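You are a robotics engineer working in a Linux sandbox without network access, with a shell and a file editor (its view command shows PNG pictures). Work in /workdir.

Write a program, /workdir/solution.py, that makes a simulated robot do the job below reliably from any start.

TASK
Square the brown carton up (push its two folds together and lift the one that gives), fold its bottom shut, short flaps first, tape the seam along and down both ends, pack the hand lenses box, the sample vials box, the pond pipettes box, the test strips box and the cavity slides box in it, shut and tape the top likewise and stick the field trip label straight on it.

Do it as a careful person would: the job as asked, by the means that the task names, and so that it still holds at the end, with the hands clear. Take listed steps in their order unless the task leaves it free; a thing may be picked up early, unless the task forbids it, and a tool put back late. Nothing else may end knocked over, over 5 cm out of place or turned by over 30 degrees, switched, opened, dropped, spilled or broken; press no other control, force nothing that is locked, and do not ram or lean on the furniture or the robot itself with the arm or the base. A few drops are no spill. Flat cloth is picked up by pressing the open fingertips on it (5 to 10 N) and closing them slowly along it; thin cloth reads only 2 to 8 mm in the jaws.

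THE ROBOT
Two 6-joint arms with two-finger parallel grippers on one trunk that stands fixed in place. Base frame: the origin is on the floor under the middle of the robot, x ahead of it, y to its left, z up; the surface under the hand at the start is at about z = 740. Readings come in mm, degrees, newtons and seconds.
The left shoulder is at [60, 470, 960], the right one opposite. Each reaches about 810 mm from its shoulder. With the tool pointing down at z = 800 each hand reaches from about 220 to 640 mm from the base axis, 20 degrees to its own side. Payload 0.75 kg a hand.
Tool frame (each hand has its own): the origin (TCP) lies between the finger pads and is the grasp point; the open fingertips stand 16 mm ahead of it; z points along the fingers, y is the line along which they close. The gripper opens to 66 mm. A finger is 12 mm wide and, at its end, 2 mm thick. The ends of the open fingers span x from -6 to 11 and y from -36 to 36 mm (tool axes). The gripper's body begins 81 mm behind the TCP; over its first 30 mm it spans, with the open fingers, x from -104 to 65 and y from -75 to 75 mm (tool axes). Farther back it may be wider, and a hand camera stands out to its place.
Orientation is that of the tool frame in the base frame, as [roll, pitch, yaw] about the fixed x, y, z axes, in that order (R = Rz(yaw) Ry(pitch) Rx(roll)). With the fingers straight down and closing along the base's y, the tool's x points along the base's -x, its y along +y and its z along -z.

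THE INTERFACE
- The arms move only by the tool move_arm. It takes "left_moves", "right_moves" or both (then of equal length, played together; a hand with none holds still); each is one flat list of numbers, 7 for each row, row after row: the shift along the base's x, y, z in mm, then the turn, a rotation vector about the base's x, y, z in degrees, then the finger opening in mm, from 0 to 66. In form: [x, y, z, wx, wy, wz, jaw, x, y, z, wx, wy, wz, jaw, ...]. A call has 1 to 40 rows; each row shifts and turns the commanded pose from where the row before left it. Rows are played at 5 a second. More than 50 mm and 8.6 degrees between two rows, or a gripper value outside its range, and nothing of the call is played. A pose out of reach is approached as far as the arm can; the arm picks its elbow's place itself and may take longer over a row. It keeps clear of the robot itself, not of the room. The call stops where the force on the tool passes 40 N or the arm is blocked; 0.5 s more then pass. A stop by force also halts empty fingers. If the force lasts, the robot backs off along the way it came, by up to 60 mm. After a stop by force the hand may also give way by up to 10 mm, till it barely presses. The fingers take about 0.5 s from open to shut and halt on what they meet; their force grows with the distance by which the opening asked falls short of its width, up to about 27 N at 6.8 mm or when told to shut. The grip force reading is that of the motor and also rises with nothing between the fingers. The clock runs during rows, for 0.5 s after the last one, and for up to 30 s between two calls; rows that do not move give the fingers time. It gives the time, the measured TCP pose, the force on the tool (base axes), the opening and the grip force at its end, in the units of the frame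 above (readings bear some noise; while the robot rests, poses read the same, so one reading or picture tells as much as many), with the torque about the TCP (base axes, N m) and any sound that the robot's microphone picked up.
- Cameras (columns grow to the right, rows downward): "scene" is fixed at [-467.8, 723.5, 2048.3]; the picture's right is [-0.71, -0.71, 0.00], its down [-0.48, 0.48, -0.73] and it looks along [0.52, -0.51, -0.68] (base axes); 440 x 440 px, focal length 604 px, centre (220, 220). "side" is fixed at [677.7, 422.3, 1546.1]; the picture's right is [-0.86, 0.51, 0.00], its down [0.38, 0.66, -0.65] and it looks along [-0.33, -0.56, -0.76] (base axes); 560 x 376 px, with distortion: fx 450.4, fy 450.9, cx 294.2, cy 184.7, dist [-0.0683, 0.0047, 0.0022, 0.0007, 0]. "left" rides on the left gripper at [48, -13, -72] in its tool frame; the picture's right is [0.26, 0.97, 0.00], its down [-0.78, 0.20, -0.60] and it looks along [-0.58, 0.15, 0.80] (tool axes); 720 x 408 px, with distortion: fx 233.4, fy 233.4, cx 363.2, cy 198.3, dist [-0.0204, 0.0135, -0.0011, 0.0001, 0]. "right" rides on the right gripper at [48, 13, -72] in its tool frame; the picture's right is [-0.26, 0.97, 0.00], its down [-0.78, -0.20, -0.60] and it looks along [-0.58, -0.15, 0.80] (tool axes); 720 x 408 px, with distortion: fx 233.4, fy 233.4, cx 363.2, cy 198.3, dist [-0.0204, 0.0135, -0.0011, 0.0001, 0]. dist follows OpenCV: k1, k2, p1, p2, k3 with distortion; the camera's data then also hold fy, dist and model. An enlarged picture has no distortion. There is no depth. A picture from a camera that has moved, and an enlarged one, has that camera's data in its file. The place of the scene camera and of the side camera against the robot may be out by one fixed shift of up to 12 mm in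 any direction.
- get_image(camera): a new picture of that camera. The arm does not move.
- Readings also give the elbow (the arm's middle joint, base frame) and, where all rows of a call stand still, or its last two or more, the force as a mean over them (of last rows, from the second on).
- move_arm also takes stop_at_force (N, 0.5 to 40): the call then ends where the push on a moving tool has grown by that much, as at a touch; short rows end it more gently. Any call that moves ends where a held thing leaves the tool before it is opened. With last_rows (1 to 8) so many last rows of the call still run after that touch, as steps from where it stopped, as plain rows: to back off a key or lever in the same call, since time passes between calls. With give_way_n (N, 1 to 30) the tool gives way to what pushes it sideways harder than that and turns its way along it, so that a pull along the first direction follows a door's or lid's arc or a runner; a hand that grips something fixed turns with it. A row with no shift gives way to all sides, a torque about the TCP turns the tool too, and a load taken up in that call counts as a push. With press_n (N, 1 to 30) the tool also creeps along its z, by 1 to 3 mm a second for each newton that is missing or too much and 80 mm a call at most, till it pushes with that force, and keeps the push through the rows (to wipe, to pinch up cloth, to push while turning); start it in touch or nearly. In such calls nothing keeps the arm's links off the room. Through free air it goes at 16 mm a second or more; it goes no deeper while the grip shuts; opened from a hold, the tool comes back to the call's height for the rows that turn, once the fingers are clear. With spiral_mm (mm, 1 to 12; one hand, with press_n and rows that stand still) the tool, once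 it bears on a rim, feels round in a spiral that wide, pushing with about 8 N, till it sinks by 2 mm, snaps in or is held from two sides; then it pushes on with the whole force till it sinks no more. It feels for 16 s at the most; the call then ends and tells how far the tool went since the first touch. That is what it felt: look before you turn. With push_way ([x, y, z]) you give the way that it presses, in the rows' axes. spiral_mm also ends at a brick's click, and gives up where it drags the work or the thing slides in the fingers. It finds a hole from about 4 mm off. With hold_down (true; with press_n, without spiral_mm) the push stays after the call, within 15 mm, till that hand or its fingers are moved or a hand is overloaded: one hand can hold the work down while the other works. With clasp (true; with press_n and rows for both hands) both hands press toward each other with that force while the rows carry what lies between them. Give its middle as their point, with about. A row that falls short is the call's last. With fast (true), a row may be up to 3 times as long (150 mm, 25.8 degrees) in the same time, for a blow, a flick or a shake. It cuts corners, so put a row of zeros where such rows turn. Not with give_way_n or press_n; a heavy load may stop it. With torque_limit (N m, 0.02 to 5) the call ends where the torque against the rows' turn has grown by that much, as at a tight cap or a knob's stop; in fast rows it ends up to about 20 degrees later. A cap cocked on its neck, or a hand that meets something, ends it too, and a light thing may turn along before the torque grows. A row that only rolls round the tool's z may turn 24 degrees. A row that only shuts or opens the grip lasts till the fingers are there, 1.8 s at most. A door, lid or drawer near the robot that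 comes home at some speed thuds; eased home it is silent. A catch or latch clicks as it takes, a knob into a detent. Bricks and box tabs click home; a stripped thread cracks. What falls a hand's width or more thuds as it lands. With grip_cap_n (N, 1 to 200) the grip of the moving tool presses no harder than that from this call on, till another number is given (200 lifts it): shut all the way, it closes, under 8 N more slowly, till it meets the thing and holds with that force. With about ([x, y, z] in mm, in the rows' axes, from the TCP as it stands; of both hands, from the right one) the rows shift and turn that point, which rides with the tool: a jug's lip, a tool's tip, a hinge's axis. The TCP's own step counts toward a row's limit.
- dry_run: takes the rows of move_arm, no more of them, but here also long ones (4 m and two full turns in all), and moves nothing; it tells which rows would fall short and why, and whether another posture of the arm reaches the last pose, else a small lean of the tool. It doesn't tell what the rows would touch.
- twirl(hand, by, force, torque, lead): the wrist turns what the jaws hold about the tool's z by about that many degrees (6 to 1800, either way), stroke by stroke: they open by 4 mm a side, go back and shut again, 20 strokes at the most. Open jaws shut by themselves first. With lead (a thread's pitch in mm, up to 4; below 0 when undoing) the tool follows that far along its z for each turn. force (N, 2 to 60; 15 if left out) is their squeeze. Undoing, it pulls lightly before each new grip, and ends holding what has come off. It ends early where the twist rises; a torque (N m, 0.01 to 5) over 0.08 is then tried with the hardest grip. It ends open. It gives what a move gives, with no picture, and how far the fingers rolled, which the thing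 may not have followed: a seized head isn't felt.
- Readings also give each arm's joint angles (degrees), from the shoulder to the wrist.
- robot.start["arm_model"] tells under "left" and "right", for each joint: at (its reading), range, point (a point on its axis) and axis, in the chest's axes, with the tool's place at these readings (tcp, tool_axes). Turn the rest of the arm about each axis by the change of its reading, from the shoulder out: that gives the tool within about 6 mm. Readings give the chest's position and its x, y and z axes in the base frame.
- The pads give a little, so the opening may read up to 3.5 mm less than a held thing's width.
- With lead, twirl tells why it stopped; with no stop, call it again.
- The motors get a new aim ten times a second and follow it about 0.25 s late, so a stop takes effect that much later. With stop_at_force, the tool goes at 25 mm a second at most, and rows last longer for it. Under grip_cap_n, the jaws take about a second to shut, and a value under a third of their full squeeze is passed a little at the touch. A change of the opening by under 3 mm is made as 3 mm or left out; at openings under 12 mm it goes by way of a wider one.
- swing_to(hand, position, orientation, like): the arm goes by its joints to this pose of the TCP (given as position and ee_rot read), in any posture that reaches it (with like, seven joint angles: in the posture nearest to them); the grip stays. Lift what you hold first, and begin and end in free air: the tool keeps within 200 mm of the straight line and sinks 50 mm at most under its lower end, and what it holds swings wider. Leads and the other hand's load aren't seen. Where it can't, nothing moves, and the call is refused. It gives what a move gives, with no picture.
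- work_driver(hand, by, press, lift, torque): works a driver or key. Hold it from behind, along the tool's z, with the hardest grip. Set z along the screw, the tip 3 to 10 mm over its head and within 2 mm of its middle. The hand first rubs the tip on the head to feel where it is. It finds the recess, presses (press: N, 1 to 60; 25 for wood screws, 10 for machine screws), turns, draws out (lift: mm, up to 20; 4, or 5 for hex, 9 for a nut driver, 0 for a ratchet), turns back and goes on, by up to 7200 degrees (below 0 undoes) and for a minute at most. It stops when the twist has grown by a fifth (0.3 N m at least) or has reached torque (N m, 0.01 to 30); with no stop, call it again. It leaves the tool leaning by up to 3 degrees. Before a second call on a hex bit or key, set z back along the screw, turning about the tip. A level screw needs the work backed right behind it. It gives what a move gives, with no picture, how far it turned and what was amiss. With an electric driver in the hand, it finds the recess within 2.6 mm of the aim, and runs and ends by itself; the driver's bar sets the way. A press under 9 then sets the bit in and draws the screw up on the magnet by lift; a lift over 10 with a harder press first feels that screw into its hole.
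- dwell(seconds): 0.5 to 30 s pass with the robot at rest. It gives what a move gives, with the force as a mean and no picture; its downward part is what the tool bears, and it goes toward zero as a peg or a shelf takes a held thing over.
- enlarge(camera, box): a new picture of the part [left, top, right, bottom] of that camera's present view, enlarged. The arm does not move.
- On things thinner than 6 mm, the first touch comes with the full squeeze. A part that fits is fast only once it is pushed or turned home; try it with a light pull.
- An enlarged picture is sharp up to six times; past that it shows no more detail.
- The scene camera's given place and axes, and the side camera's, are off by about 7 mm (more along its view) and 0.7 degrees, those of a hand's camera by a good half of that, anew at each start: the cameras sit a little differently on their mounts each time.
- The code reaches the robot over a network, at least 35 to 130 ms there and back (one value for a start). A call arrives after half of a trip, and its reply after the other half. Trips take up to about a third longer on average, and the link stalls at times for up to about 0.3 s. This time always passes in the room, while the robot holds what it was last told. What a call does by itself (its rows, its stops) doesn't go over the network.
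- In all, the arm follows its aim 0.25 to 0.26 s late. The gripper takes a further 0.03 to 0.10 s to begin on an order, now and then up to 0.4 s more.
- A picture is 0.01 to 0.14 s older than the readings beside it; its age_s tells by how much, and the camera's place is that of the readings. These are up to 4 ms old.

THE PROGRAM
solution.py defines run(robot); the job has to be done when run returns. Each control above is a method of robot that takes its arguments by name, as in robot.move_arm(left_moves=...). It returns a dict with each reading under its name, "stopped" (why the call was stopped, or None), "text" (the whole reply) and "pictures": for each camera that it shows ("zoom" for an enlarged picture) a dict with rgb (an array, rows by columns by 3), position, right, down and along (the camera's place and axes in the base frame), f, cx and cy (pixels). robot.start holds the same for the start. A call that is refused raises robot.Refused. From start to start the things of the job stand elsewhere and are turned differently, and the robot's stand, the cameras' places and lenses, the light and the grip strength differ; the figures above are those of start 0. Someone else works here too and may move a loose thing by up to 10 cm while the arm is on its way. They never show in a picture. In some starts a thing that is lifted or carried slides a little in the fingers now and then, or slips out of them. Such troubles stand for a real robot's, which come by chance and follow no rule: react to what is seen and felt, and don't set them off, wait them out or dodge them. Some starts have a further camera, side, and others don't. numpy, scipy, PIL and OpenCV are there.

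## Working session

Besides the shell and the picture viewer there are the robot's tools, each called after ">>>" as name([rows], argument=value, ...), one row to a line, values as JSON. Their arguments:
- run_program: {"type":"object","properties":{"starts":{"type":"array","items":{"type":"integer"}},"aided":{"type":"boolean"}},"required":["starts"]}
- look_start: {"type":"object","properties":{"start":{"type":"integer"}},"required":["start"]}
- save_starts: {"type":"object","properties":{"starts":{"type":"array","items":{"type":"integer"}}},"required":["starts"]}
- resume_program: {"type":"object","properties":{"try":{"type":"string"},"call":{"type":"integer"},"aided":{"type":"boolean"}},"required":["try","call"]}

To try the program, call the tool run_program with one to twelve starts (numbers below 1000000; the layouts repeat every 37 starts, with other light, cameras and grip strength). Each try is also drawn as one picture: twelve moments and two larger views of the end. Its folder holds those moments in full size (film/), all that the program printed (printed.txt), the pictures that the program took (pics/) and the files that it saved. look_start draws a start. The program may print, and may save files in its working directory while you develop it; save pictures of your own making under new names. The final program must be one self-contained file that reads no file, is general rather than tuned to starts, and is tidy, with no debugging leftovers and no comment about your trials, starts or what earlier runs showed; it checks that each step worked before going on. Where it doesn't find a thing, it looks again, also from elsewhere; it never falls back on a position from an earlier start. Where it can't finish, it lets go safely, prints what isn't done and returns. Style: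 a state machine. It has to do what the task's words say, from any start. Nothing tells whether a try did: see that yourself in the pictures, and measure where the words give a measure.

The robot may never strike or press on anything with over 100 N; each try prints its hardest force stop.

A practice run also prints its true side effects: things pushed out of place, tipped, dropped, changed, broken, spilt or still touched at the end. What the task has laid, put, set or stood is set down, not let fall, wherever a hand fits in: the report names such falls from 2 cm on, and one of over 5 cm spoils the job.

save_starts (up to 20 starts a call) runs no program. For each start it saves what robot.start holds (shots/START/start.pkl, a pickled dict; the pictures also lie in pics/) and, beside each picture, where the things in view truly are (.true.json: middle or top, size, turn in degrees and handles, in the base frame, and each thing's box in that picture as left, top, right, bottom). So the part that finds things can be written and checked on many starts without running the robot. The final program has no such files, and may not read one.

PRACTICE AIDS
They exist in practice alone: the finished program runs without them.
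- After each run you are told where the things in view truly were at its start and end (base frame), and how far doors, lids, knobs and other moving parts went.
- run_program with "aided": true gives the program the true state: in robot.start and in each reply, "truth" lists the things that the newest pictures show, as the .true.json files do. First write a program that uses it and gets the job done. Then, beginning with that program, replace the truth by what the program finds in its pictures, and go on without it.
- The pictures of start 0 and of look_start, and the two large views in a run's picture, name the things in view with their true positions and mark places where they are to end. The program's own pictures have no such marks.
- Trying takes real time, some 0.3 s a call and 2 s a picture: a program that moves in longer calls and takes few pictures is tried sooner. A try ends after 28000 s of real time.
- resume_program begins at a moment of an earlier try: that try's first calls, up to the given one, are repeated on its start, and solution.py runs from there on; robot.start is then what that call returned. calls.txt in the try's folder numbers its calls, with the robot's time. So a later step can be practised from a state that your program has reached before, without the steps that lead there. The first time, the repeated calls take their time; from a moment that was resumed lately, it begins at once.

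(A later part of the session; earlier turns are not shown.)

```bash
cd /workdir; wc -l src/*.py; cat tools/mk.sh
```

```text
   134 src/dev.py
   187 src/eyes.py
     7 src/head.py
   993 src/job.py
   188 src/kin.py
     5 src/main.py
   104 src/model.py
   208 src/moves.py
   195 src/rig.py
   119 src/room.py
   191 src/shapes.py
   198 src/sight.py
   132 src/view.py
   137 src/worker.py
  2798 total
#!/bin/bash
# build dev solution.py: mk.sh 'python args for start()'  or  mk.sh exp/X.py
cd /workdir/src; cat head.py kin.py rig.py view.py room.py model.py moves.py sight.py shapes.py eyes.py worker.py job.py dev.py > ../solution.py; cd ..
if [ -f "$1" ]; then cat "$1" >> solution.py; else printf 'def run(robot):\n    play(*start(robot,%s))\n' "$1" >> solution.py; fi
python3 -c "import ast;ast.parse(open('solution.py').read())"; python3 -m pyflakes solution.py 2>/dev/null | grep undefined
```

```bash
cd /workdir; cat src/job.py
```

```text
STEPS = ("square the carton up", "fold the bottom shut", "tape the bottom", *(f"pack the {name} box" for name in BOXES),
         "fold the top shut", "tape the top", "stick the label on straight", "put the tape gun back")
MOST_TRIES = 6
FARTHEST_BOX = 610


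class Job(Worker):
    """The states of the job; each returns the name of the next one."""

    def __init__(self, rig, eyes):
        super().__init__(rig, eyes)
        self.done, self.tries = set(), collections.Counter()
        self.stances, self.carried, self.packed = ["lying"], {}, {}
        self.hang, self.trim, self.firmer, self.aside = None, np.zeros(3), 0, 0
        self.gun_place, self.gun_shift, self.unchecked_tape = None, np.zeros(3), False
        self.label_plan, self.stuck = None, None

    def run(self, state="survey"):
        while state:
            mark(self, state)  # dev
            try:
                state = getattr(self, state)()
            except Trouble as trouble:
                print(f"{state}: {trouble}")
                failed(self, state, trouble)  # dev
                self.tries[state, len(self.done)] += 1
                tired = self.tries[state, len(self.done)] >= MOST_TRIES
                state = None if state == "give_up" else "give_up" if tired else "take_stock"
        undone = [step for step in STEPS if step not in self.done]
        print("Not done: " + ", ".join(undone) if undone else "The job is done.")

    # After a step that has not worked

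    def let_go(self):
        """Puts back what the hands hold and takes them away from the work."""
        for hand in HANDS[::-1]:
            if hand in self.carried:
                self.return_box(hand)
            elif hand == "right" and self.hang is not None:
                self.return_gun()
            elif not (self.label_plan and self.label_plan[0] == hand):
                self.draw_back(hand)
            self.busy.discard(hand)
            if hand == "right":
                with contextlib.suppress(Trouble):
                    self.park(hand)
        self.rig.adrift.update(HANDS)
        self.park(*HANDS)

    def give_up(self):
        self.let_go()

    def take_stock(self):
        """Looks how things stand and picks the state to go on with."""
        self.let_go()
        if self.edge is None:
            return "survey"
        guesses = [self.carton.but(stance=stance) for stance in self.stances]
        guesses += [guess.opened(angle) for guess in guesses if guess.stance == "lying" for angle in (2.0, 35.0, 82.0)]
        self.find_carton(*guesses, size=560, opening=25.0, flaps=25.0)
        middle = self.carton.pose[:3, 3]
        for hand in HANDS:
            any(self.look_out(hand, T) for T in lookouts(hand, middle))
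        self.eyes.glance(middle, 560)
        self.carton = self.eyes.carton(self.carton, opening=25.0, flaps=25.0) or self.carton
        if self.stances[:2] == ["upright", "bottom up"] and self.carton.stance == "upright":
            unturned = self.carton.but(stance="bottom up")
            self.carton = self.carton if "the seam" in self.eyes.bare_places(unturned) else unturned
        self.park(*HANDS)
        self.stances, flaps, end = [self.carton.stance], self.carton.upper, self.carton.end
        for name in list(self.boxes):
            self.find_box(name)
        if self.gun_place is not None:
            return "recover_gun"
        if self.carton.stance == "lying":
            return "clear_site"
        if self.misplaced():
            return "bring_back"
        if self.unchecked_tape:
            return "check_tape"
        if f"tape the {end}" in self.done:
            if end == "bottom":
                return "turn_upright"
            return "lay_label" if self.label_plan else "fetch_label" if self.stuck is None else "check_label"
        if end == "top" and self.boxes:
            return "splay_flaps"
        if f"fold the {end} shut" in self.done or min(flaps["near"], flaps["far"]) > 35:
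            return "hold_flaps"
        if flaps["near"] > 25:
            return "fold_near_flap"
        return "brace_carton" if end == "bottom" else "fold_short_flaps"

    def misplaced(self):
        """Whether the carton stands too far from its site; after several failed steps, less will do."""
        carton, stage = self.carton, len(self.done)
        distance, turn = gap(carton.pose, carton.but(**self.site(carton.stance)).pose)
        slack = 1.0 if sum(count for (_, at), count in self.tries.items() if at == stage) < 3 else 0.45
        shutting = f"tape the {carton.end}" not in self.done and not (carton.end == "top" and self.boxes)
        beyond = shutting and best_posture("left", [holding_down(carton.rim, 12, 0, -12 * Z)])[1] < 1
        return self.tries["bring_back", stage] < 3 and (distance > 35 * slack or turn > 12 * slack or beyond)

    def bring_back(self):
        self.tries["bring_back", len(self.done)] += 1
        self.make_room()
        grip, dip = ((20, 0, 13), 12) if self.carton.end == "top" else ((0, 0, 0), -12)
        self.carry_carton(self.carton.but(**self.site(self.carton.stance)), grip, (dip, dip), 0)
        return "take_stock"

    def find_fallen_gun(self, point):
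        self.eyes.seen = []
        for _ in itertools.islice((T for T in lookouts("right", point) if self.look_out("right", T)), 2):
            self.eyes.glance(point, 640, keep=True)
        self.gun = self.find("gun", lambda: self.eyes.fallen_gun(self.carton.blocks()), point, 640, fresh=False)

    def topple_gun(self):
        """Takes a gun that stands on its edge by the handle, and tips it over onto its plate."""
        G, ways = self.gun, []
        along, foot = np.cross(G[:3, 2], Z), apply(G, (38, 9, -27)) * (1, 1, 0) + TABLE * Z
        for side, lean in itertools.product((1, -1), (0, 20, -20)):
            T = placed(rot(G[:3, 2], lean) @ frame(-Z, x=side * along), PINCH, apply(G, GUN_GRIP))
            tipped = [placed(rot(along, angle), foot, foot) @ T for angle in (16, 32, 48)]
            ways.append([T @ pose(None, -back * Z) for back in (110, 40, 0)] + tipped + [tipped[-1] @ pose(None, -90 * Z)])
        way = max(ways, key=lambda way: min(best_posture("right", way)[1], 10))
        self.take_handle(way, FULL_GRIP_N, 34.0)
        self.rig.move(right=way[3:6], step=10, turn=4, hold=1)
        self.rig.grip("right", OPEN)
        self.rig.move(right=way[6], step=12)

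    def hoist_gun(self):
        """Lifts a gun that lies flat, either way up, with a light grip till it hangs from the jaws."""
        up = np.sign(self.gun[2, 2])
        hang = vec(-90 * up, 0, 0, 0, 5 * up - 5)
        T = self.gun @ inverse(gun_in_hand(*hang))
        top = placed(T[:3, :3], PINCH, SHOULDER["right"] * (1, 1, 0) + 400 * heading(bearing("right", T[:3, 3])) + (TABLE + 290) * Z)
        self.take_handle([shifted(T, z * Z) for z in (110, 40, 2)] + [top], GUN_SWING_N)
        self.gun, self.hang = self.gun_place, hang * (0.25, 1, 1, 1, 1)
        self.rig.move(right=[shifted(T, 60 * Z), top], step=12, hold=3)
        self.rig.grip("right", SHUT, rows=6, grip_cap_n=FULL_GRIP_N)
        self.watch_gun(unsure=True)

    def recover_gun(self):
        """Sees to it that the gun lies in its place again, also if it has slipped from the jaws."""
        for _ in range(4):
            self.eyes.glance(self.gun_place[:3, 3], 400)
            if self.gun_is_back(self.eyes.level_thing("gun", self.gun_place)):
                return "take_stock"
            self.find_fallen_gun((self.gun[:3, 3] + vec(430, -400, TABLE)) / 2)
            self.find_fallen_gun(self.gun[:3, 3])
            log("   fallen", self.gun[:3, 3], yaw_of(self.gun), self.gun[:3, 2], self.eyes.last.hits, self.eyes.last.share)  # dev
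            if self.gun_is_back(self.gun):
                return "take_stock"
            if abs(self.gun[2, 2]) < 0.5:
                self.topple_gun()
            else:
                self.hoist_gun()
                self.return_gun()
        raise Trouble("the gun is not back in its place")

    # The flat carton

    def survey(self):
        rig, eyes = self.rig, self.eyes
        eyes.seen = []
        for postures in zip(*SURVEY.values()):
            rig.sweep({hand: [vec(*joints)] for hand, joints in zip(SURVEY, postures)}, hold=1)
            eyes.seen += [eyes.look(hand) for hand in HANDS]
        eyes.calibrate_hands()
        self.park(*HANDS)
        middle, flat = vec(400, -150, TABLE), Carton("lying", 0, 0, -90, 2.0)
        self.carton = self.find("carton", lambda: eyes.carton(flat, anywhere=True), middle, 600, fresh=False)
        for name in BOXES:
            self.find_box(name, fresh=False)
        self.gun, self.label = self.find_level("gun", None, fresh=False), self.find_level("label", None, fresh=False)
        mat = self.find("mat", lambda: eyes.mat(self.carton), middle, 600, fresh=False)
        self.edge = mat[0, 3] - 178
        card = panel_blocks(self.carton)
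        parts = [("card", card, []), ("mat", moved(MAT_TOP, mat), card), ("white", moved(LABEL_WHITE, self.label), []),
                 ("red", moved(GUN_HANDLE + GUN_HUB, self.gun), moved(GUN_ROLL, self.gun))]
        parts += [(name, *(moved(blocks, T) for blocks in box_looks(name))) for name, T in self.boxes.items()]
        boxes = np.mean([T[:3, 3] for T in self.boxes.values()], axis=0)
        eyes.calibrate_fixed(parts, [self.carton.pose[:3, 3], self.gun[:3, 3], boxes])
        return "clear_site"

    def site(self, stance):
        """Where both arms can work on the carton, between the table's edge and the label's feeder."""
        x = max(322.0, self.edge + 90)
        feeder = apply(self.label, [(-62, -27, 0), (62, -27, 0)])[:, 0].min()
        if stance == "lying":
            return dict(stance=stance, yaw=-90.0, x=min(x + 25, feeder - 130), y=-195.0)
        if stance == "bottom up":
            return dict(stance=stance, yaw=-90.0, x=x, y=-157 - 0.2 * (x - 322))
        x = max(x, np.clip(feeder - 155, 310 if "tape the top" in self.done else 350, 370))
        return dict(stance=stance, yaw=-91.5, x=x, y=-155 - 0.25 * max(self.edge - 228, 0) if self.boxes else -146.0)

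    def clear_site(self):
        """Moves what lies in the way, and the boxes that the standing carton would put out of reach."""
        self.make_room(150)
        for name in self.nearest_first():
            if self.remoteness(name) > FARTHEST_BOX:
                self.shift_box(name, self.free_places(name), near_will_do=True)
        self.park("left")
        return "stand_bottom_up" if self.carton.opening > 65 else "drag_carton"

    def drag_carton(self):
        """Walks the flat carton to where both hands can get at its folds, each time by the end that has farther to go."""
        rig, goal = self.rig, self.carton.but(opening=2.0, **self.site("lying"))
        for _ in range(6):
            F, G = self.carton.foot, goal.foot
            distance, turn = gap(F, G)
            if distance < 18 and turn < 5 and self.carton.opening < 15:
                return "open_carton"
            ways = []
            for u in (82,) if self.carton.opening > 15 else (82, -62):
                shift = apply(G, u * X) - apply(F, u * X)
                way = [on_flat_carton(F, u, 70 + self.carton.slant[2]), on_flat_carton(F, u, 12), on_flat_carton(F, u, 0, -6 * Z),
                       *(on_flat_carton(blend(F, G, t), u, 0, 2 * unit(shift) - 6 * Z) for t in np.linspace(0.25, 1, 4)),
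                       on_flat_carton(G, u), on_flat_carton(G, u, 90)]
                ways.append((best_posture("right", way)[1] > 5, np.linalg.norm(shift) + 0.2 * np.sign(u) * shift @ F[:3, 0], way))
            way = max(ways, key=lambda way: way[:2])[2]
            log("   drag", [(w[0], round(w[1])) for w in ways])  # dev
            self.begin("right", way, OPEN)
            self.confirm_carton()
            rig.move(right=way[1], step=15)
            rig.move(right=way[2], step=2.5, hold=1)
            rig.move(right=way[3:7], step=10, turn=3, hold=1)
            rig.move(right=way[7:])
            creased = self.carton.opening > 5
            self.find_carton(goal.opened(2.0 + 6 * creased), opening=15.0 * creased)
        raise Trouble("the flat carton does not follow the hand")

    def open_carton(self):
        """Pushes the two folds together, lifts the one that gives and bends it past square."""
        rig, F = self.rig, self.carton.foot
        left_end, right_end = -LONG / 2, LONG / 2 + SHORT
        ajar = (self.carton.opening - 2.5) * (self.carton.opening > 5)
        tips = {"left": FINGERTIP, "right": FINGERTIP - Y * OPEN / 2}

        def tip(hand):
            return apply(rig.arms[hand].pose, tips[hand])

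        def span():
            return np.linalg.norm(tip("left") - tip("right"))

        self.begin("left", [chisel("left", F, left_end - 14, z) for z in (45, 0)], SHUT)
        self.begin("right", [chisel("right", F, right_end + 14, 45)] + [raised_fold(F, a) for a in (0, 45, 90, 135)], OPEN)
        self.confirm_carton()
        F = self.carton.foot
        rig.move(left=chisel("left", F, left_end - 14, 8), right=chisel("right", F, right_end + 14, 8), step=15)
        rig.move(left=chisel("left", F, left_end - 14, 0, -6 * Z), right=chisel("right", F, right_end + 14, 0, -6 * Z),
                 step=4, hold=1)
        heights = ((1.5, 4.5), (1.0, 4.5), (1.5, 4.0), (1.0, 5.0))[self.tries["open_carton", 0] % 4]
        FL, FR = (shifted(F, Z * (tip(hand)[2] - MAT + height)) for hand, height in zip(HANDS, heights))
        rig.move(left=[chisel("left", FL, left_end - 12, 3), chisel("left", FL, left_end - 6, 0)],
                 right=[raised_fold(FR, ajar + 1, off=12), raised_fold(FR, ajar, off=6)], step=4, hold=1)
        rig.settle(*HANDS, within=0.6)
        rig.move(left=chisel("left", FL, left_end + 1, 0, X * 6), right=raised_fold(FR, ajar, 6, off=-1), step=3, hold=1)
        flat = span()
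        rig.move(right=raised_fold(FR, ajar + 8, 8, off=-1), step=5)
        caught = span() > LONG + SHORT - 12
        log("   span", flat, span(), end="")  # dev
        if caught:
            rig.move(left=chisel("left", FL, left_end, 0, X * 20), right=raised_fold(FR, ajar + 12, 20), step=4, hold=1)
            rig.move(right=[raised_fold(FR, a, 20) for a in (20 + ajar / 2, 28)], step=8, hold=1)
        log("", flat - span(), FL[2, 3] - MAT, FR[2, 3] - MAT)  # dev
        if not (caught and 5 < flat - span() < 24):
            rig.move(left=chisel("left", FL, left_end - 10, 3), right=raised_fold(FR, 15, off=10), step=6)
            raise Trouble("the fold did not give")
        rig.move(left=[chisel("left", FL, left_end, 0, X * 12)] * 4,
                 right=[raised_fold(FR, a, 14) for a in (40, 55, 70, 84)], step=12)
        rig.move(right=raised_fold(FR, 86, 18, 5), step=6)
        self.carton = self.carton.but(opening=85.0, x=F[0, 3], y=F[1, 3])
        rig.move(left=[chisel("left", FL, left_end - 20, 5), chisel("left", FL, left_end - 120, 130)])
        rig.move(right=[raised_fold(FR, a, push, 6) for a, push in ((95, 18), (105, 16), (120, 12), (134, 10))], step=12)
< truncated lines 276-716 >
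...ft_gun(self, rearward):
        """Lifts the gun about its nose with a light grip, so that it swings in the jaws till it hangs well for taping."""
        def way(G):
            G, back = G @ pose(None, -rearward * X), max(G[0, 3] - 370, 60)
            return [*(lifting_gun(G, 0, lift=z) for z in (110, 40, 2)), *(lifting_gun(G, a, a / 3) for a in range(10, 61, 10)),
                    lifting_gun(G, 60, 20, 32), *(lifting_gun(G, 60, lean, 110, back) for lean in (24, 32, 40, 48))]

        rig, poses = self.rig, self.aim_at_gun(way)
        self.take_handle(poses, GUN_SWING_N)
        self.gun_place, self.hang = self.gun, vec(14, 0, 0, 0, 0)
        rig.move(right=poses[3:9], step=20, turn=3)
        rig.move(right=poses[9], step=5)
        rig.move(right=poses[10], step=12, turn=2)
        for T in poses[11:]:
            rig.move(right=T, turn=1.5, hold=3)
            self.watch_gun(unsure=True)
            if self.hang[0] > 17:
                break
        rig.grip("right", SHUT, rows=6, grip_cap_n=FULL_GRIP_N)
        self.watch_gun()

    def fetch_gun(self):
        for rearward in (4, 8, 6):
            self.lift_gun(rearward)
            if 12 < self.hang[0] < 33:
                return "tape_left_wall"
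            self.return_gun()
        raise Trouble("the gun does not hang well in the jaws")

    def gun_at(self, u, z, rake, push=0.0, way=0.0):
        """The gun with its roller at (u, z), and its push: toward the right, turned down by `way` degrees."""
        B = self.carton.rim
        return shifted(gun_on_seam(B, u, z, rake), self.aside * B[:3, 1]), B[:3, :3] @ rot(Y, way) @ X * (push + self.firmer * (push > 0))

    def roll(self, *stops, step=8, braced=False):
        """Takes the roller through such stops, and trims the commands that follow by what it misses of the last."""
        rig, B = self.rig, self.carton.rim
        guns = [self.gun_at(*stop) for stop in stops]
        against = [bracing(B, force=np.linalg.norm(force)) for _, force in guns] if braced else None
        rig.move(left=against, right=[carrying_gun(shifted(G, self.trim), self.hold, force) for G, force in guns],
                 step=step, turn=4, hold=1)
        (G, force), roller = guns[-1], apply(self.hold, GUN_ROLLER)
        miss = apply(holding_gun(G, self.hold, force), roller) - apply(rig.right.pose, roller)
        log("   miss", B[:3, :3].T @ miss, B[:3, :3].T @ self.trim, self.firmer, end=" ")  # dev
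        trace_gun(self, stops[-1], B)  # dev
        miss -= force * (miss @ force) / max(force @ force, 1e-6)
        if np.linalg.norm(miss) > 22:
            raise Trouble("something holds the tape gun up")
        self.trim = np.clip(self.trim + 0.7 * miss, -14, 14)

    def lay_tape(self, *stops, **how):
        """Rolls to each stop, and presses harder at the last one till the tape is heard to take."""
        self.rig.sounds.clear()
        DEV["heard"] = 0  # dev
        for stop in stops:
            self.roll(stop, **how)
        while "rip" not in self.rig.sounds and self.firmer < 3:
            self.firmer += 1
            self.roll(stops[-1], **how)
        return "rip" in self.rig.sounds

    def hover(self, *stops, **how):
        """Takes the roller through free air, and trims its place at the last stop."""
        self.firmer = min(self.tries["check_tape", len(self.done)], 2)
        self.roll(*stops, **how)
        self.roll(stops[-1])

    def tape_left_wall(self):
        """Sets the roller on the left wall, rolls it up and sets it on the seam."""
        rig, end, top = self.rig, ROLLER_END, ROLLER_TOP
        self.trim = 25 * self.carton.rim[:3, 1]
        over = [self.gun_at(*stop) for stop in ((190, 55, 62), (0, 70, 55), (-90, 60, 55))]
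        rig.move(right=[carrying_gun(shifted(G, self.trim), self.hold, force) for G, force in over], step=24, turn=4)
        self.trim = np.zeros(3)
        self.roll((-end - 25, 25, 64), (-end - 22, -20, 78), step=24)
        self.watch_gun(unsure=True)
        B = self.confirm_carton(flaps=0.0)
        self.hover((-end - 10, -46, 83), step=10)
        if self.carton.end == "bottom":
            rig.move(left=holding_down(B, 12, 0, vec(-2, 0, -19)))
        self.lay_tape((-end, -46, 83, 6), step=3)
        self.roll((-end, -46, 83, 6))
        self.lay_tape((-end, -26, 81, 6), (-end, -6, 78, 6), step=4)
        self.roll((-end - 3, 0, 78), (-end - 2, top + 6, 77), (-106, top + 9, 76), step=6)
        for self.aside in dict.fromkeys((self.aside, 7, -7, 0)):
            self.hover((-91, top + 8, 75), step=6)
            if self.lay_tape((-90, top, 75, 9, 90), step=4):
                break
        else:
            raise Trouble("the tape does not take on the seam")
        self.watch_gun()
        u, w, z = apply(inverse(self.measure_carton(flaps=0.0)) @ rig.right.pose @ gun_in_hand(*self.hang), GUN_ROLLER)
        log("   roller", u, w, z)  # dev
        if u < -106 or abs(w) > 16 or z > top + 10:
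            raise Trouble("the roller does not stand on the seam")
        return "tape_seam"

    def tape_seam(self):
        """Rolls the tape along the seam, while the left hand holds the carton beside it."""
        rig, B = self.rig, self.carton.rim
        rig.move(left=[holding_down(B, 12, 0, -3 * Z), holding_down(B, 12, 20), beside_seam(B, 25), beside_seam(B, 0, 11)],
                 step=12, hold=1)
        for u, rake, push in ((-65, 67, 10), (-40, 58, 10), (-10, 48, 9.5), (20, 39, 9), (48, 29, 9), (74, 18, 8)):
            self.lay_tape((u, ROLLER_TOP, rake, push, 90))
        rig.move(left=[beside_seam(B, 0, 3), beside_seam(B, 45)])
        return "tape_right_wall"

    def tape_right_wall(self):
        """Rolls the tape to the seam's end and down the right wall, and cuts it there; the left hand backs the carton."""
        rig, end, top = self.rig, ROLLER_END, ROLLER_TOP
        self.begin("left", [bracing(self.carton.rim, off, z) for off, z in ((25, 60), (0, 0))], SHUT)
        self.watch_gun()
        B = self.confirm_carton(flaps=0.0)
        rig.move(left=[bracing(B, 20), bracing(B, 3)], step=15)
        self.lay_tape((97, top, 13, 8, 90), step=5)
        self.hover((100, top + 3, 12), (end + 2, top + 2, 12), (end + 9, top - 4, 12), step=6)
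        self.roll((end + 8, -15, 13), step=6)
        self.lay_tape((end, -29, 16, 7, 180), step=3, braced=True)
        self.lay_tape((end, -51, 24, 7, 180), step=4, braced=True)
        for stop in ((end, -52, 40, 6, 180), (end, -54, 54, 4.5, 180), (end + 2, -54, 62, 4, 180)):
            self.roll(stop, braced=True)
        rig.move(left=bracing(B, 8), right=carrying_gun(gun_on_seam(B, end + 12, -52, 60), self.hold, 0 * Z), step=5)
        rig.move(left=[bracing(B, 20), bracing(B, 30, 60)], step=15, turn=4,
                 right=[carrying_gun(gun_on_seam(B, *stop), self.hold, 0 * Z) for stop in ((end + 30, -50, 60), (end + 60, 20, 70))])
        self.busy.clear()
        self.unchecked_tape = True
        return "put_gun_back"

    def return_gun(self):
        """Takes the gun away from the carton and lays it where it was, if it is still in the jaws."""
        rig, G = self.rig, self.gun
        lean = max(self.hang[0] + 20, 20)
        first = 90 + self.hang[0] - lean

        def lowering(angle, lift=0.0):
            T = lifting_gun(G, angle, lean * angle / first, lift)
            return shifted(T, -G[:3, :3] @ rot(Y, angle) @ vec(self.hang[3], 0, self.hang[4]))

        if clearance(apply(rig.right.goal @ self.hold, GUN_SKIN), self.things("gun")) < 25:
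            with contextlib.suppress(Trouble):
                rig.move(right=shifted(rig.right.goal, 70 * Z), step=12)
        if abs(rig.right.width - 22) < 4:
            self.begin("right", [lowering(first, 70), lowering(first), lowering(0)], without=["gun"])
            rig.move(right=lowering(first, 14), step=16)
            rig.move(right=[lowering(a, 4) for a in np.linspace(first, 0, 8)], step=14, hold=1)
            rig.settle("right", tries=1, within=3.0)
            rig.grip("right", 45)
            rig.move(right=lowering(0, 110))
        self.hang = None
        self.load.pop("right", None)

    def gun_is_back(self, G):
        if G is not None and np.all(np.less(gap(G, self.gun_place), (30, 15))):
            self.gun, self.gun_place = G, None
        return self.gun_place is None

    def put_gun_back(self):
        self.return_gun()
        self.eyes.glance(self.gun[:3, 3], 400)
        return "check_tape" if self.gun_is_back(self.eyes.level_thing("gun", self.gun)) else "take_stock"

    def check_tape(self):
        """Looks at both end walls and at the seam between them."""
        self.park("left")
        self.eyes.seen = []
        for hand in HANDS:
            self.begin(hand, [facing_end_wall(hand, self.carton.rim)], OPEN)
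            self.eyes.glance(self.carton.rim[:3, 3], 360, keep=True)
        self.carton = self.eyes.carton(self.carton, flaps=0.0, doubt=5.0) or self.carton
        bare, self.unchecked_tape = self.eyes.bare_places(self.carton), False
        if bare:
            raise Trouble("there is no tape on " + ", ".join(bare))
        self.done.add(f"tape the {self.carton.end}")
        return "turn_upright" if self.carton.end == "bottom" else "fetch_label"

    # The label

    def plan_label(self):
        """A hand, a grip and a side of the seam that serve at the feeder and on the carton."""
        B, fingers = self.carton.rim, hand_skin(LABEL_JAW)
        at_feeder, at_carton = self.things("label"), self.things()
        for grip in label_grips():
            taking = [round_label(self.label, grip, 45), round_label(self.label, grip), holding_label(self.label, grip, 85, 45)]
            if min(clearance(apply(T, fingers), at_feeder) for T in taking) < 3:
                continue
            for hand, w in itertools.product(HANDS[::-1], (34, -34)):
                L = label_place(B, hand, w)
                laying = [holding_label(L, grip, 100), holding_label(L, grip), holding_label(L, grip, 40, 50)]
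                pressing = [on_label(OTHER[hand], L, y, z) for y, z in ((90, 60), (-6, 0))]
                if (min(best_posture(*way)[1] for way in ((hand, taking), (hand, laying), (OTHER[hand], pressing))) > 3
                        and clearance(apply(laying[1], HAND_SKIN), at_carton) > 5):
                    return hand, grip, w
        raise Trouble("no hand can take the label")

    def fetch_label(self):
        """Pinches the end of the label that stands out from the feeder, and peels the label off."""
        rig = self.rig
        self.park(*HANDS)
        self.label = before = self.find_level("label", self.label)
        hand, grip, w = self.plan_label()
        log("   label plan", hand, w, grip[0], grip[1][:3, 2] * 10)  # dev
        self.begin(hand, [round_label(before, grip, back) for back in (45, 0)], LABEL_JAW)
        self.busy.add(hand)
        self.label = L = self.find_level("label", before)
        if gap(before, L)[0] > 14:
            raise Trouble("the label is not where it was")
        rig.move(**{hand: [round_label(L, grip, back) for back in (20, 0)]}, step=8, hold=1)
        rig.settle(hand)
        rig.move(**{hand: holding_label(L, grip, 2)}, jaw={hand: 14}, step=4, hold=1)
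        rig.grip(hand, SHUT, grip_cap_n=FULL_GRIP_N)
        peek_label(self, hand)  # dev
        rig.move(**{hand: [holding_label(L, grip, *at) for at in ((15, 2), (45, 20), (85, 45))]}, step=8)
        self.eyes.glance(L[:3, 3], 300)
        if self.eyes.label_at(L) is not None:
            raise Trouble("the label is still on the feeder")
        self.label_plan, self.load[hand] = (hand, grip, w), apply(inverse(grip[1]), skin(-LABEL_HALF - 12 * Z, LABEL_HALF))
        return "lay_label"

    def lay_label(self):
        """Lays the label on the carton, far end first."""
        rig, (hand, grip, w) = self.rig, self.label_plan
        L, other = label_place(self.carton.rim, hand, w), OTHER[hand]
        self.busy.add(hand)
        self.begin(hand, [holding_label(L, grip, height) for height in (100, 0)])
        self.begin(other, [on_label(other, L, y, z) for y, z in ((90, 60), (-6, 0))], SHUT)
        L = label_place(self.confirm_carton(flaps=0.0), hand, w)
        pinch = self.find("label", lambda: self.eyes.label_in_hand(hand, grip[1]), rig.arms[hand].pose[:3, 3], 260)
        grip = grip[0], pinch
        self.begin(other, [on_label(other, L, y, z) for y, z in ((90, 60), (-6, 0))], SHUT)
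        rig.move(**{hand: holding_label(L, grip, 75)}, step=10, hold=1)
        rig.settle(hand)
        rig.move(**{hand: [holding_label(L, grip, height) for height in (60, 45, 30, 15, 3)]}, step=4, hold=1)
        self.label_plan = hand, grip, w
        peek_label(self, hand)  # dev
        return "press_label"

    def dab(self, hand, L, places):
        for y in places:
            self.rig.move(**{hand: [self.rig.arms[hand].goal if y == places[0] else on_label(hand, L, y + 8, 10),
                                    on_label(hand, L, y, 10)]}, step=12)
            self.rig.move(**{hand: on_label(hand, L, y, force=8)}, step=5, hold=2)

    def press_label(self):
        """The other hand presses the label on and holds it while the fingers come free; they then press their end on."""
        rig, (hand, grip, w) = self.rig, self.label_plan
        L, other = label_place(self.carton.rim, hand, w), OTHER[hand]
        self.label_plan, self.stuck = None, inverse(self.carton.rim) @ L
        del self.load[hand]
        self.dab(other, L, (42, 26, 10, -5))
        rig.grip(hand, 12)
        rig.move(**{hand: [holding_label(L, grip, 1, back) for back in (8, 36)]}, step=3, hold=1)
        rig.move(**{hand: holding_label(L, grip, 40, 50)}, step=8)
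        peek_label(self, hand)  # dev
        rig.move(**{other: [on_label(other, L, -5, 10), on_label(other, L, 60, 60)]}, step=12)
        self.busy.clear()
        self.park(other)
        self.begin(hand, [on_label(hand, L, -10, z) for z in (50, 0)], SHUT)
        self.dab(hand, L, (-10, -26, -42))
        rig.move(**{hand: [on_label(hand, L, -42, z) for z in (10, 60)]}, step=12)
        return "check_label"

    def check_label(self):
        self.park(*HANDS)
        B = self.measure_carton(flaps=0.0)
        L = self.find("label", lambda: self.eyes.label_at(B @ self.stuck), B[:3, 3], 300)
        log("   label on carton", apply(inverse(B), L[:3, 3]), wrap(yaw_of(L) - yaw_of(B), 90))  # dev
        if abs(wrap(yaw_of(L) - yaw_of(B), 90)) < 5:
            self.done.add("stick the label on straight")
        return "tidy_up"

    def tidy_up(self):
        """Slides the gun back to its place, if it had to make way."""
        if np.linalg.norm(self.gun_shift) > 20:
            self.slide_gun(-self.gun_shift)
            self.park("right")
        if np.linalg.norm(self.gun_shift) > 25:
            raise Trouble("the gun is not back in its place")
        self.done.add("put the tape gun back")
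```

```bash
cd /workdir; cat src/dev.py | sed -n 1,134p | grep -n "def start" -A28; tools/mk.sh "'134_start15',93,halt=1,stop='open_carton'"; grep == runs/134_start15/log.txt | head; grep == runs/134_start12/log.txt | head -8
```

```text
125:def start(robot,run=None,n=None,state=None,quiet=True,**dev):
126-    DEV.update(dev); os.makedirs('pics',exist_ok=True); g=DevRig(robot); g.quiet=quiet; e=DevEyes(g); job=Job(g,e)
127-    if run:
128-        d=pickle.load(open(f'/workdir/runs/{run}/state_{n}.pkl','rb')); g.n=DEV['loaded']=n; g.truth=d['truth']
129-        for h in HANDS: g.arms[h].__dict__.update(d['arms'][h])
130-        job.__dict__.update(d['job']); job.tries.clear(); job.carton=ascarton(d['carton']); e.__dict__.update(d['eyes']); e.lenses={c:asview(v) for c,v in d['lenses'].items()}; state=state or d['state']
131-    return job,state or 'survey'
132-def play(job,state):
133-    try: job.run(state)
134-    except Stop: pass
== survey 0 t0
== clear_site 38 t0
== drag_carton 93 t145
== take_stock 150 t0
== clear_site 179 t0
== drag_carton 179 t0
== take_stock 236 t0
== clear_site 264 t0
== drag_carton 264 t0
== take_stock 320 t0
== survey 0 t0
== clear_site 38 t0
== drag_carton 95 t146
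== take_stock 152 t0
== clear_site 182 t0
== drag_carton 182 t0
== take_stock 239 t0
== clear_site 269 t0
```

>>> resume_program(try="134_start15", call=93, aided=true)

```text
start 15: the program ran to its end; ended at 257 s after 130 calls; force stops 0; side effects: none; picture: runs/135_start15/film.png
truly, at the start (base frame, mm): hand lenses box middle [380.0, 184.0, 756.0], turned -88.0 degrees; brown carton inside top [379.0, -130.0, 815.0], turned -124.0 degrees; sample vials box middle [465.0, 81.0, 757.0], turned 61.0 degrees; pond pipettes box middle [517.0, 231.0, 754.0], turned 78.0 degrees; test strips box middle [593.0, 173.0, 753.0], turned 96.0 degrees; cavity slides box middle [317.0, 314.0, 751.0], turned -149.0 degrees; field trip label middle [609.0, -108.0, 815.0], turned -86.0 degrees; brown carton left bottom flap middle [367.0, -80.0, 750.0], turned to 0.0 degrees (shut 90.0, open 0.0); brown carton front bottom flap middle [344.0, -107.0, 743.0], turned to 0.0 degrees (shut 90.0, open 0.0); brown carton left wall middle [431.0, -124.0, 750.0], turned to 2.0 degrees (shut 90.0, open 0.0); brown carton back bottom flap middle [265.0, -222.0, 752.0], turned to 0.0 degrees (shut 90.0, open 0.0); brown carton back wall middle [332.0, -268.0, 752.0], turned to 178.0 degrees (shut 90.0, open 0.0); brown carton left top flap middle [495.0, -167.0, 750.0], turned to 0.0 degrees (shut 90.0, open 0.0); brown carton front top flap middle [479.0, -198.0, 743.0], turned to 0.0 degrees (shut 90.0, open 0.0); brown carton right wall middle [312.0, -297.0, 746.0], turned to 2.0 degrees (shut 90.0, open 0.0); brown carton back top flap middle [399.0, -314.0, 752.0], turned to 0.0 degrees (shut 90.0, open 0.0)
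truly, at the end (base frame, mm): brown carton middle [351.0, -118.0, 743.0], turned -94.0 degrees; hand lenses box middle [399.0, 196.0, 756.0], turned 142.0 degrees; brown carton inside top [312.0, -115.0, 815.0], turned -94.0 degrees; sample vials box middle [437.0, 356.0, 757.0], turned 163.0 degrees; pond pipettes box middle [517.0, 231.0, 754.0], turned 78.0 degrees; test strips box middle [280.0, 393.0, 753.0], turned 41.0 degrees; cavity slides box middle [317.0, 314.0, 751.0], turned -149.0 degrees; field trip label middle [609.0, -108.0, 815.0], turned -86.0 degrees; brown carton back wall middle [340.0, -258.0, 752.0], turned to 178.0 degrees (shut 90.0, open 0.0); brown carton back top flap middle [422.0, -264.0, 752.0], turned to 0.0 degrees (shut 90.0, open 0.0); brown carton right wall middle [338.0, -293.0, 746.0], turned to 2.0 degrees (shut 90.0, open 0.0); brown carton back bottom flap middle [259.0, -251.0, 752.0], turned to 0.0 degrees (shut 90.0, open 0.0); brown carton right top flap middle [415.0, -299.0, 746.0], turned to -0.0 degrees (shut 90.0, open 0.0); brown carton front top flap middle [432.0, -124.0, 743.0], turned to 0.0 degrees (shut 90.0, open 0.0); brown carton left wall middle [354.0, -83.0, 750.0], turned to 2.0 degrees (shut 90.0, open 0.0); brown carton right bottom flap middle [261.0, -287.0, 746.0], turned to -0.0 degrees (shut 90.0, open 0.0)
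truly, parts that move: brown carton left bottom flap turns from 90 (shut) to 0 (open) degrees: 0 at the start, 0 to 0 on the way, 0 at the end; brown carton front bottom flap turns from 90 (shut) to 0 (open) degrees: 0 at the start, 0 to 0 on the way, 0 at the end; brown carton left wall turns from 90 (shut) to 0 (open) degrees: 2 at the start, 2 to 2 on the way, 2 at the end; brown carton back bottom flap turns from 90 (shut) to 0 (open) degrees: 0 at the start, 0 to 0 on the way, 0 at the end; brown carton back wall turns from 90 (shut) to 0 (open) degrees: 178 at the start, 178 to 178 on the way, 178 at the end; brown carton left top flap turns from 90 (shut) to 0 (open) degrees: 0 at the start, 0 to 0 on the way, 0 at the end; brown carton front top flap turns from 90 (shut) to 0 (open) degrees: 0 at the start, 0 to 0 on the way, 0 at the end; brown carton right wall turns from 90 (shut) to 0 (open) degrees: 2 at the start, 2 to 2 on the way, 2 at the end
drag_carton: the flat carton does not follow the hand
```

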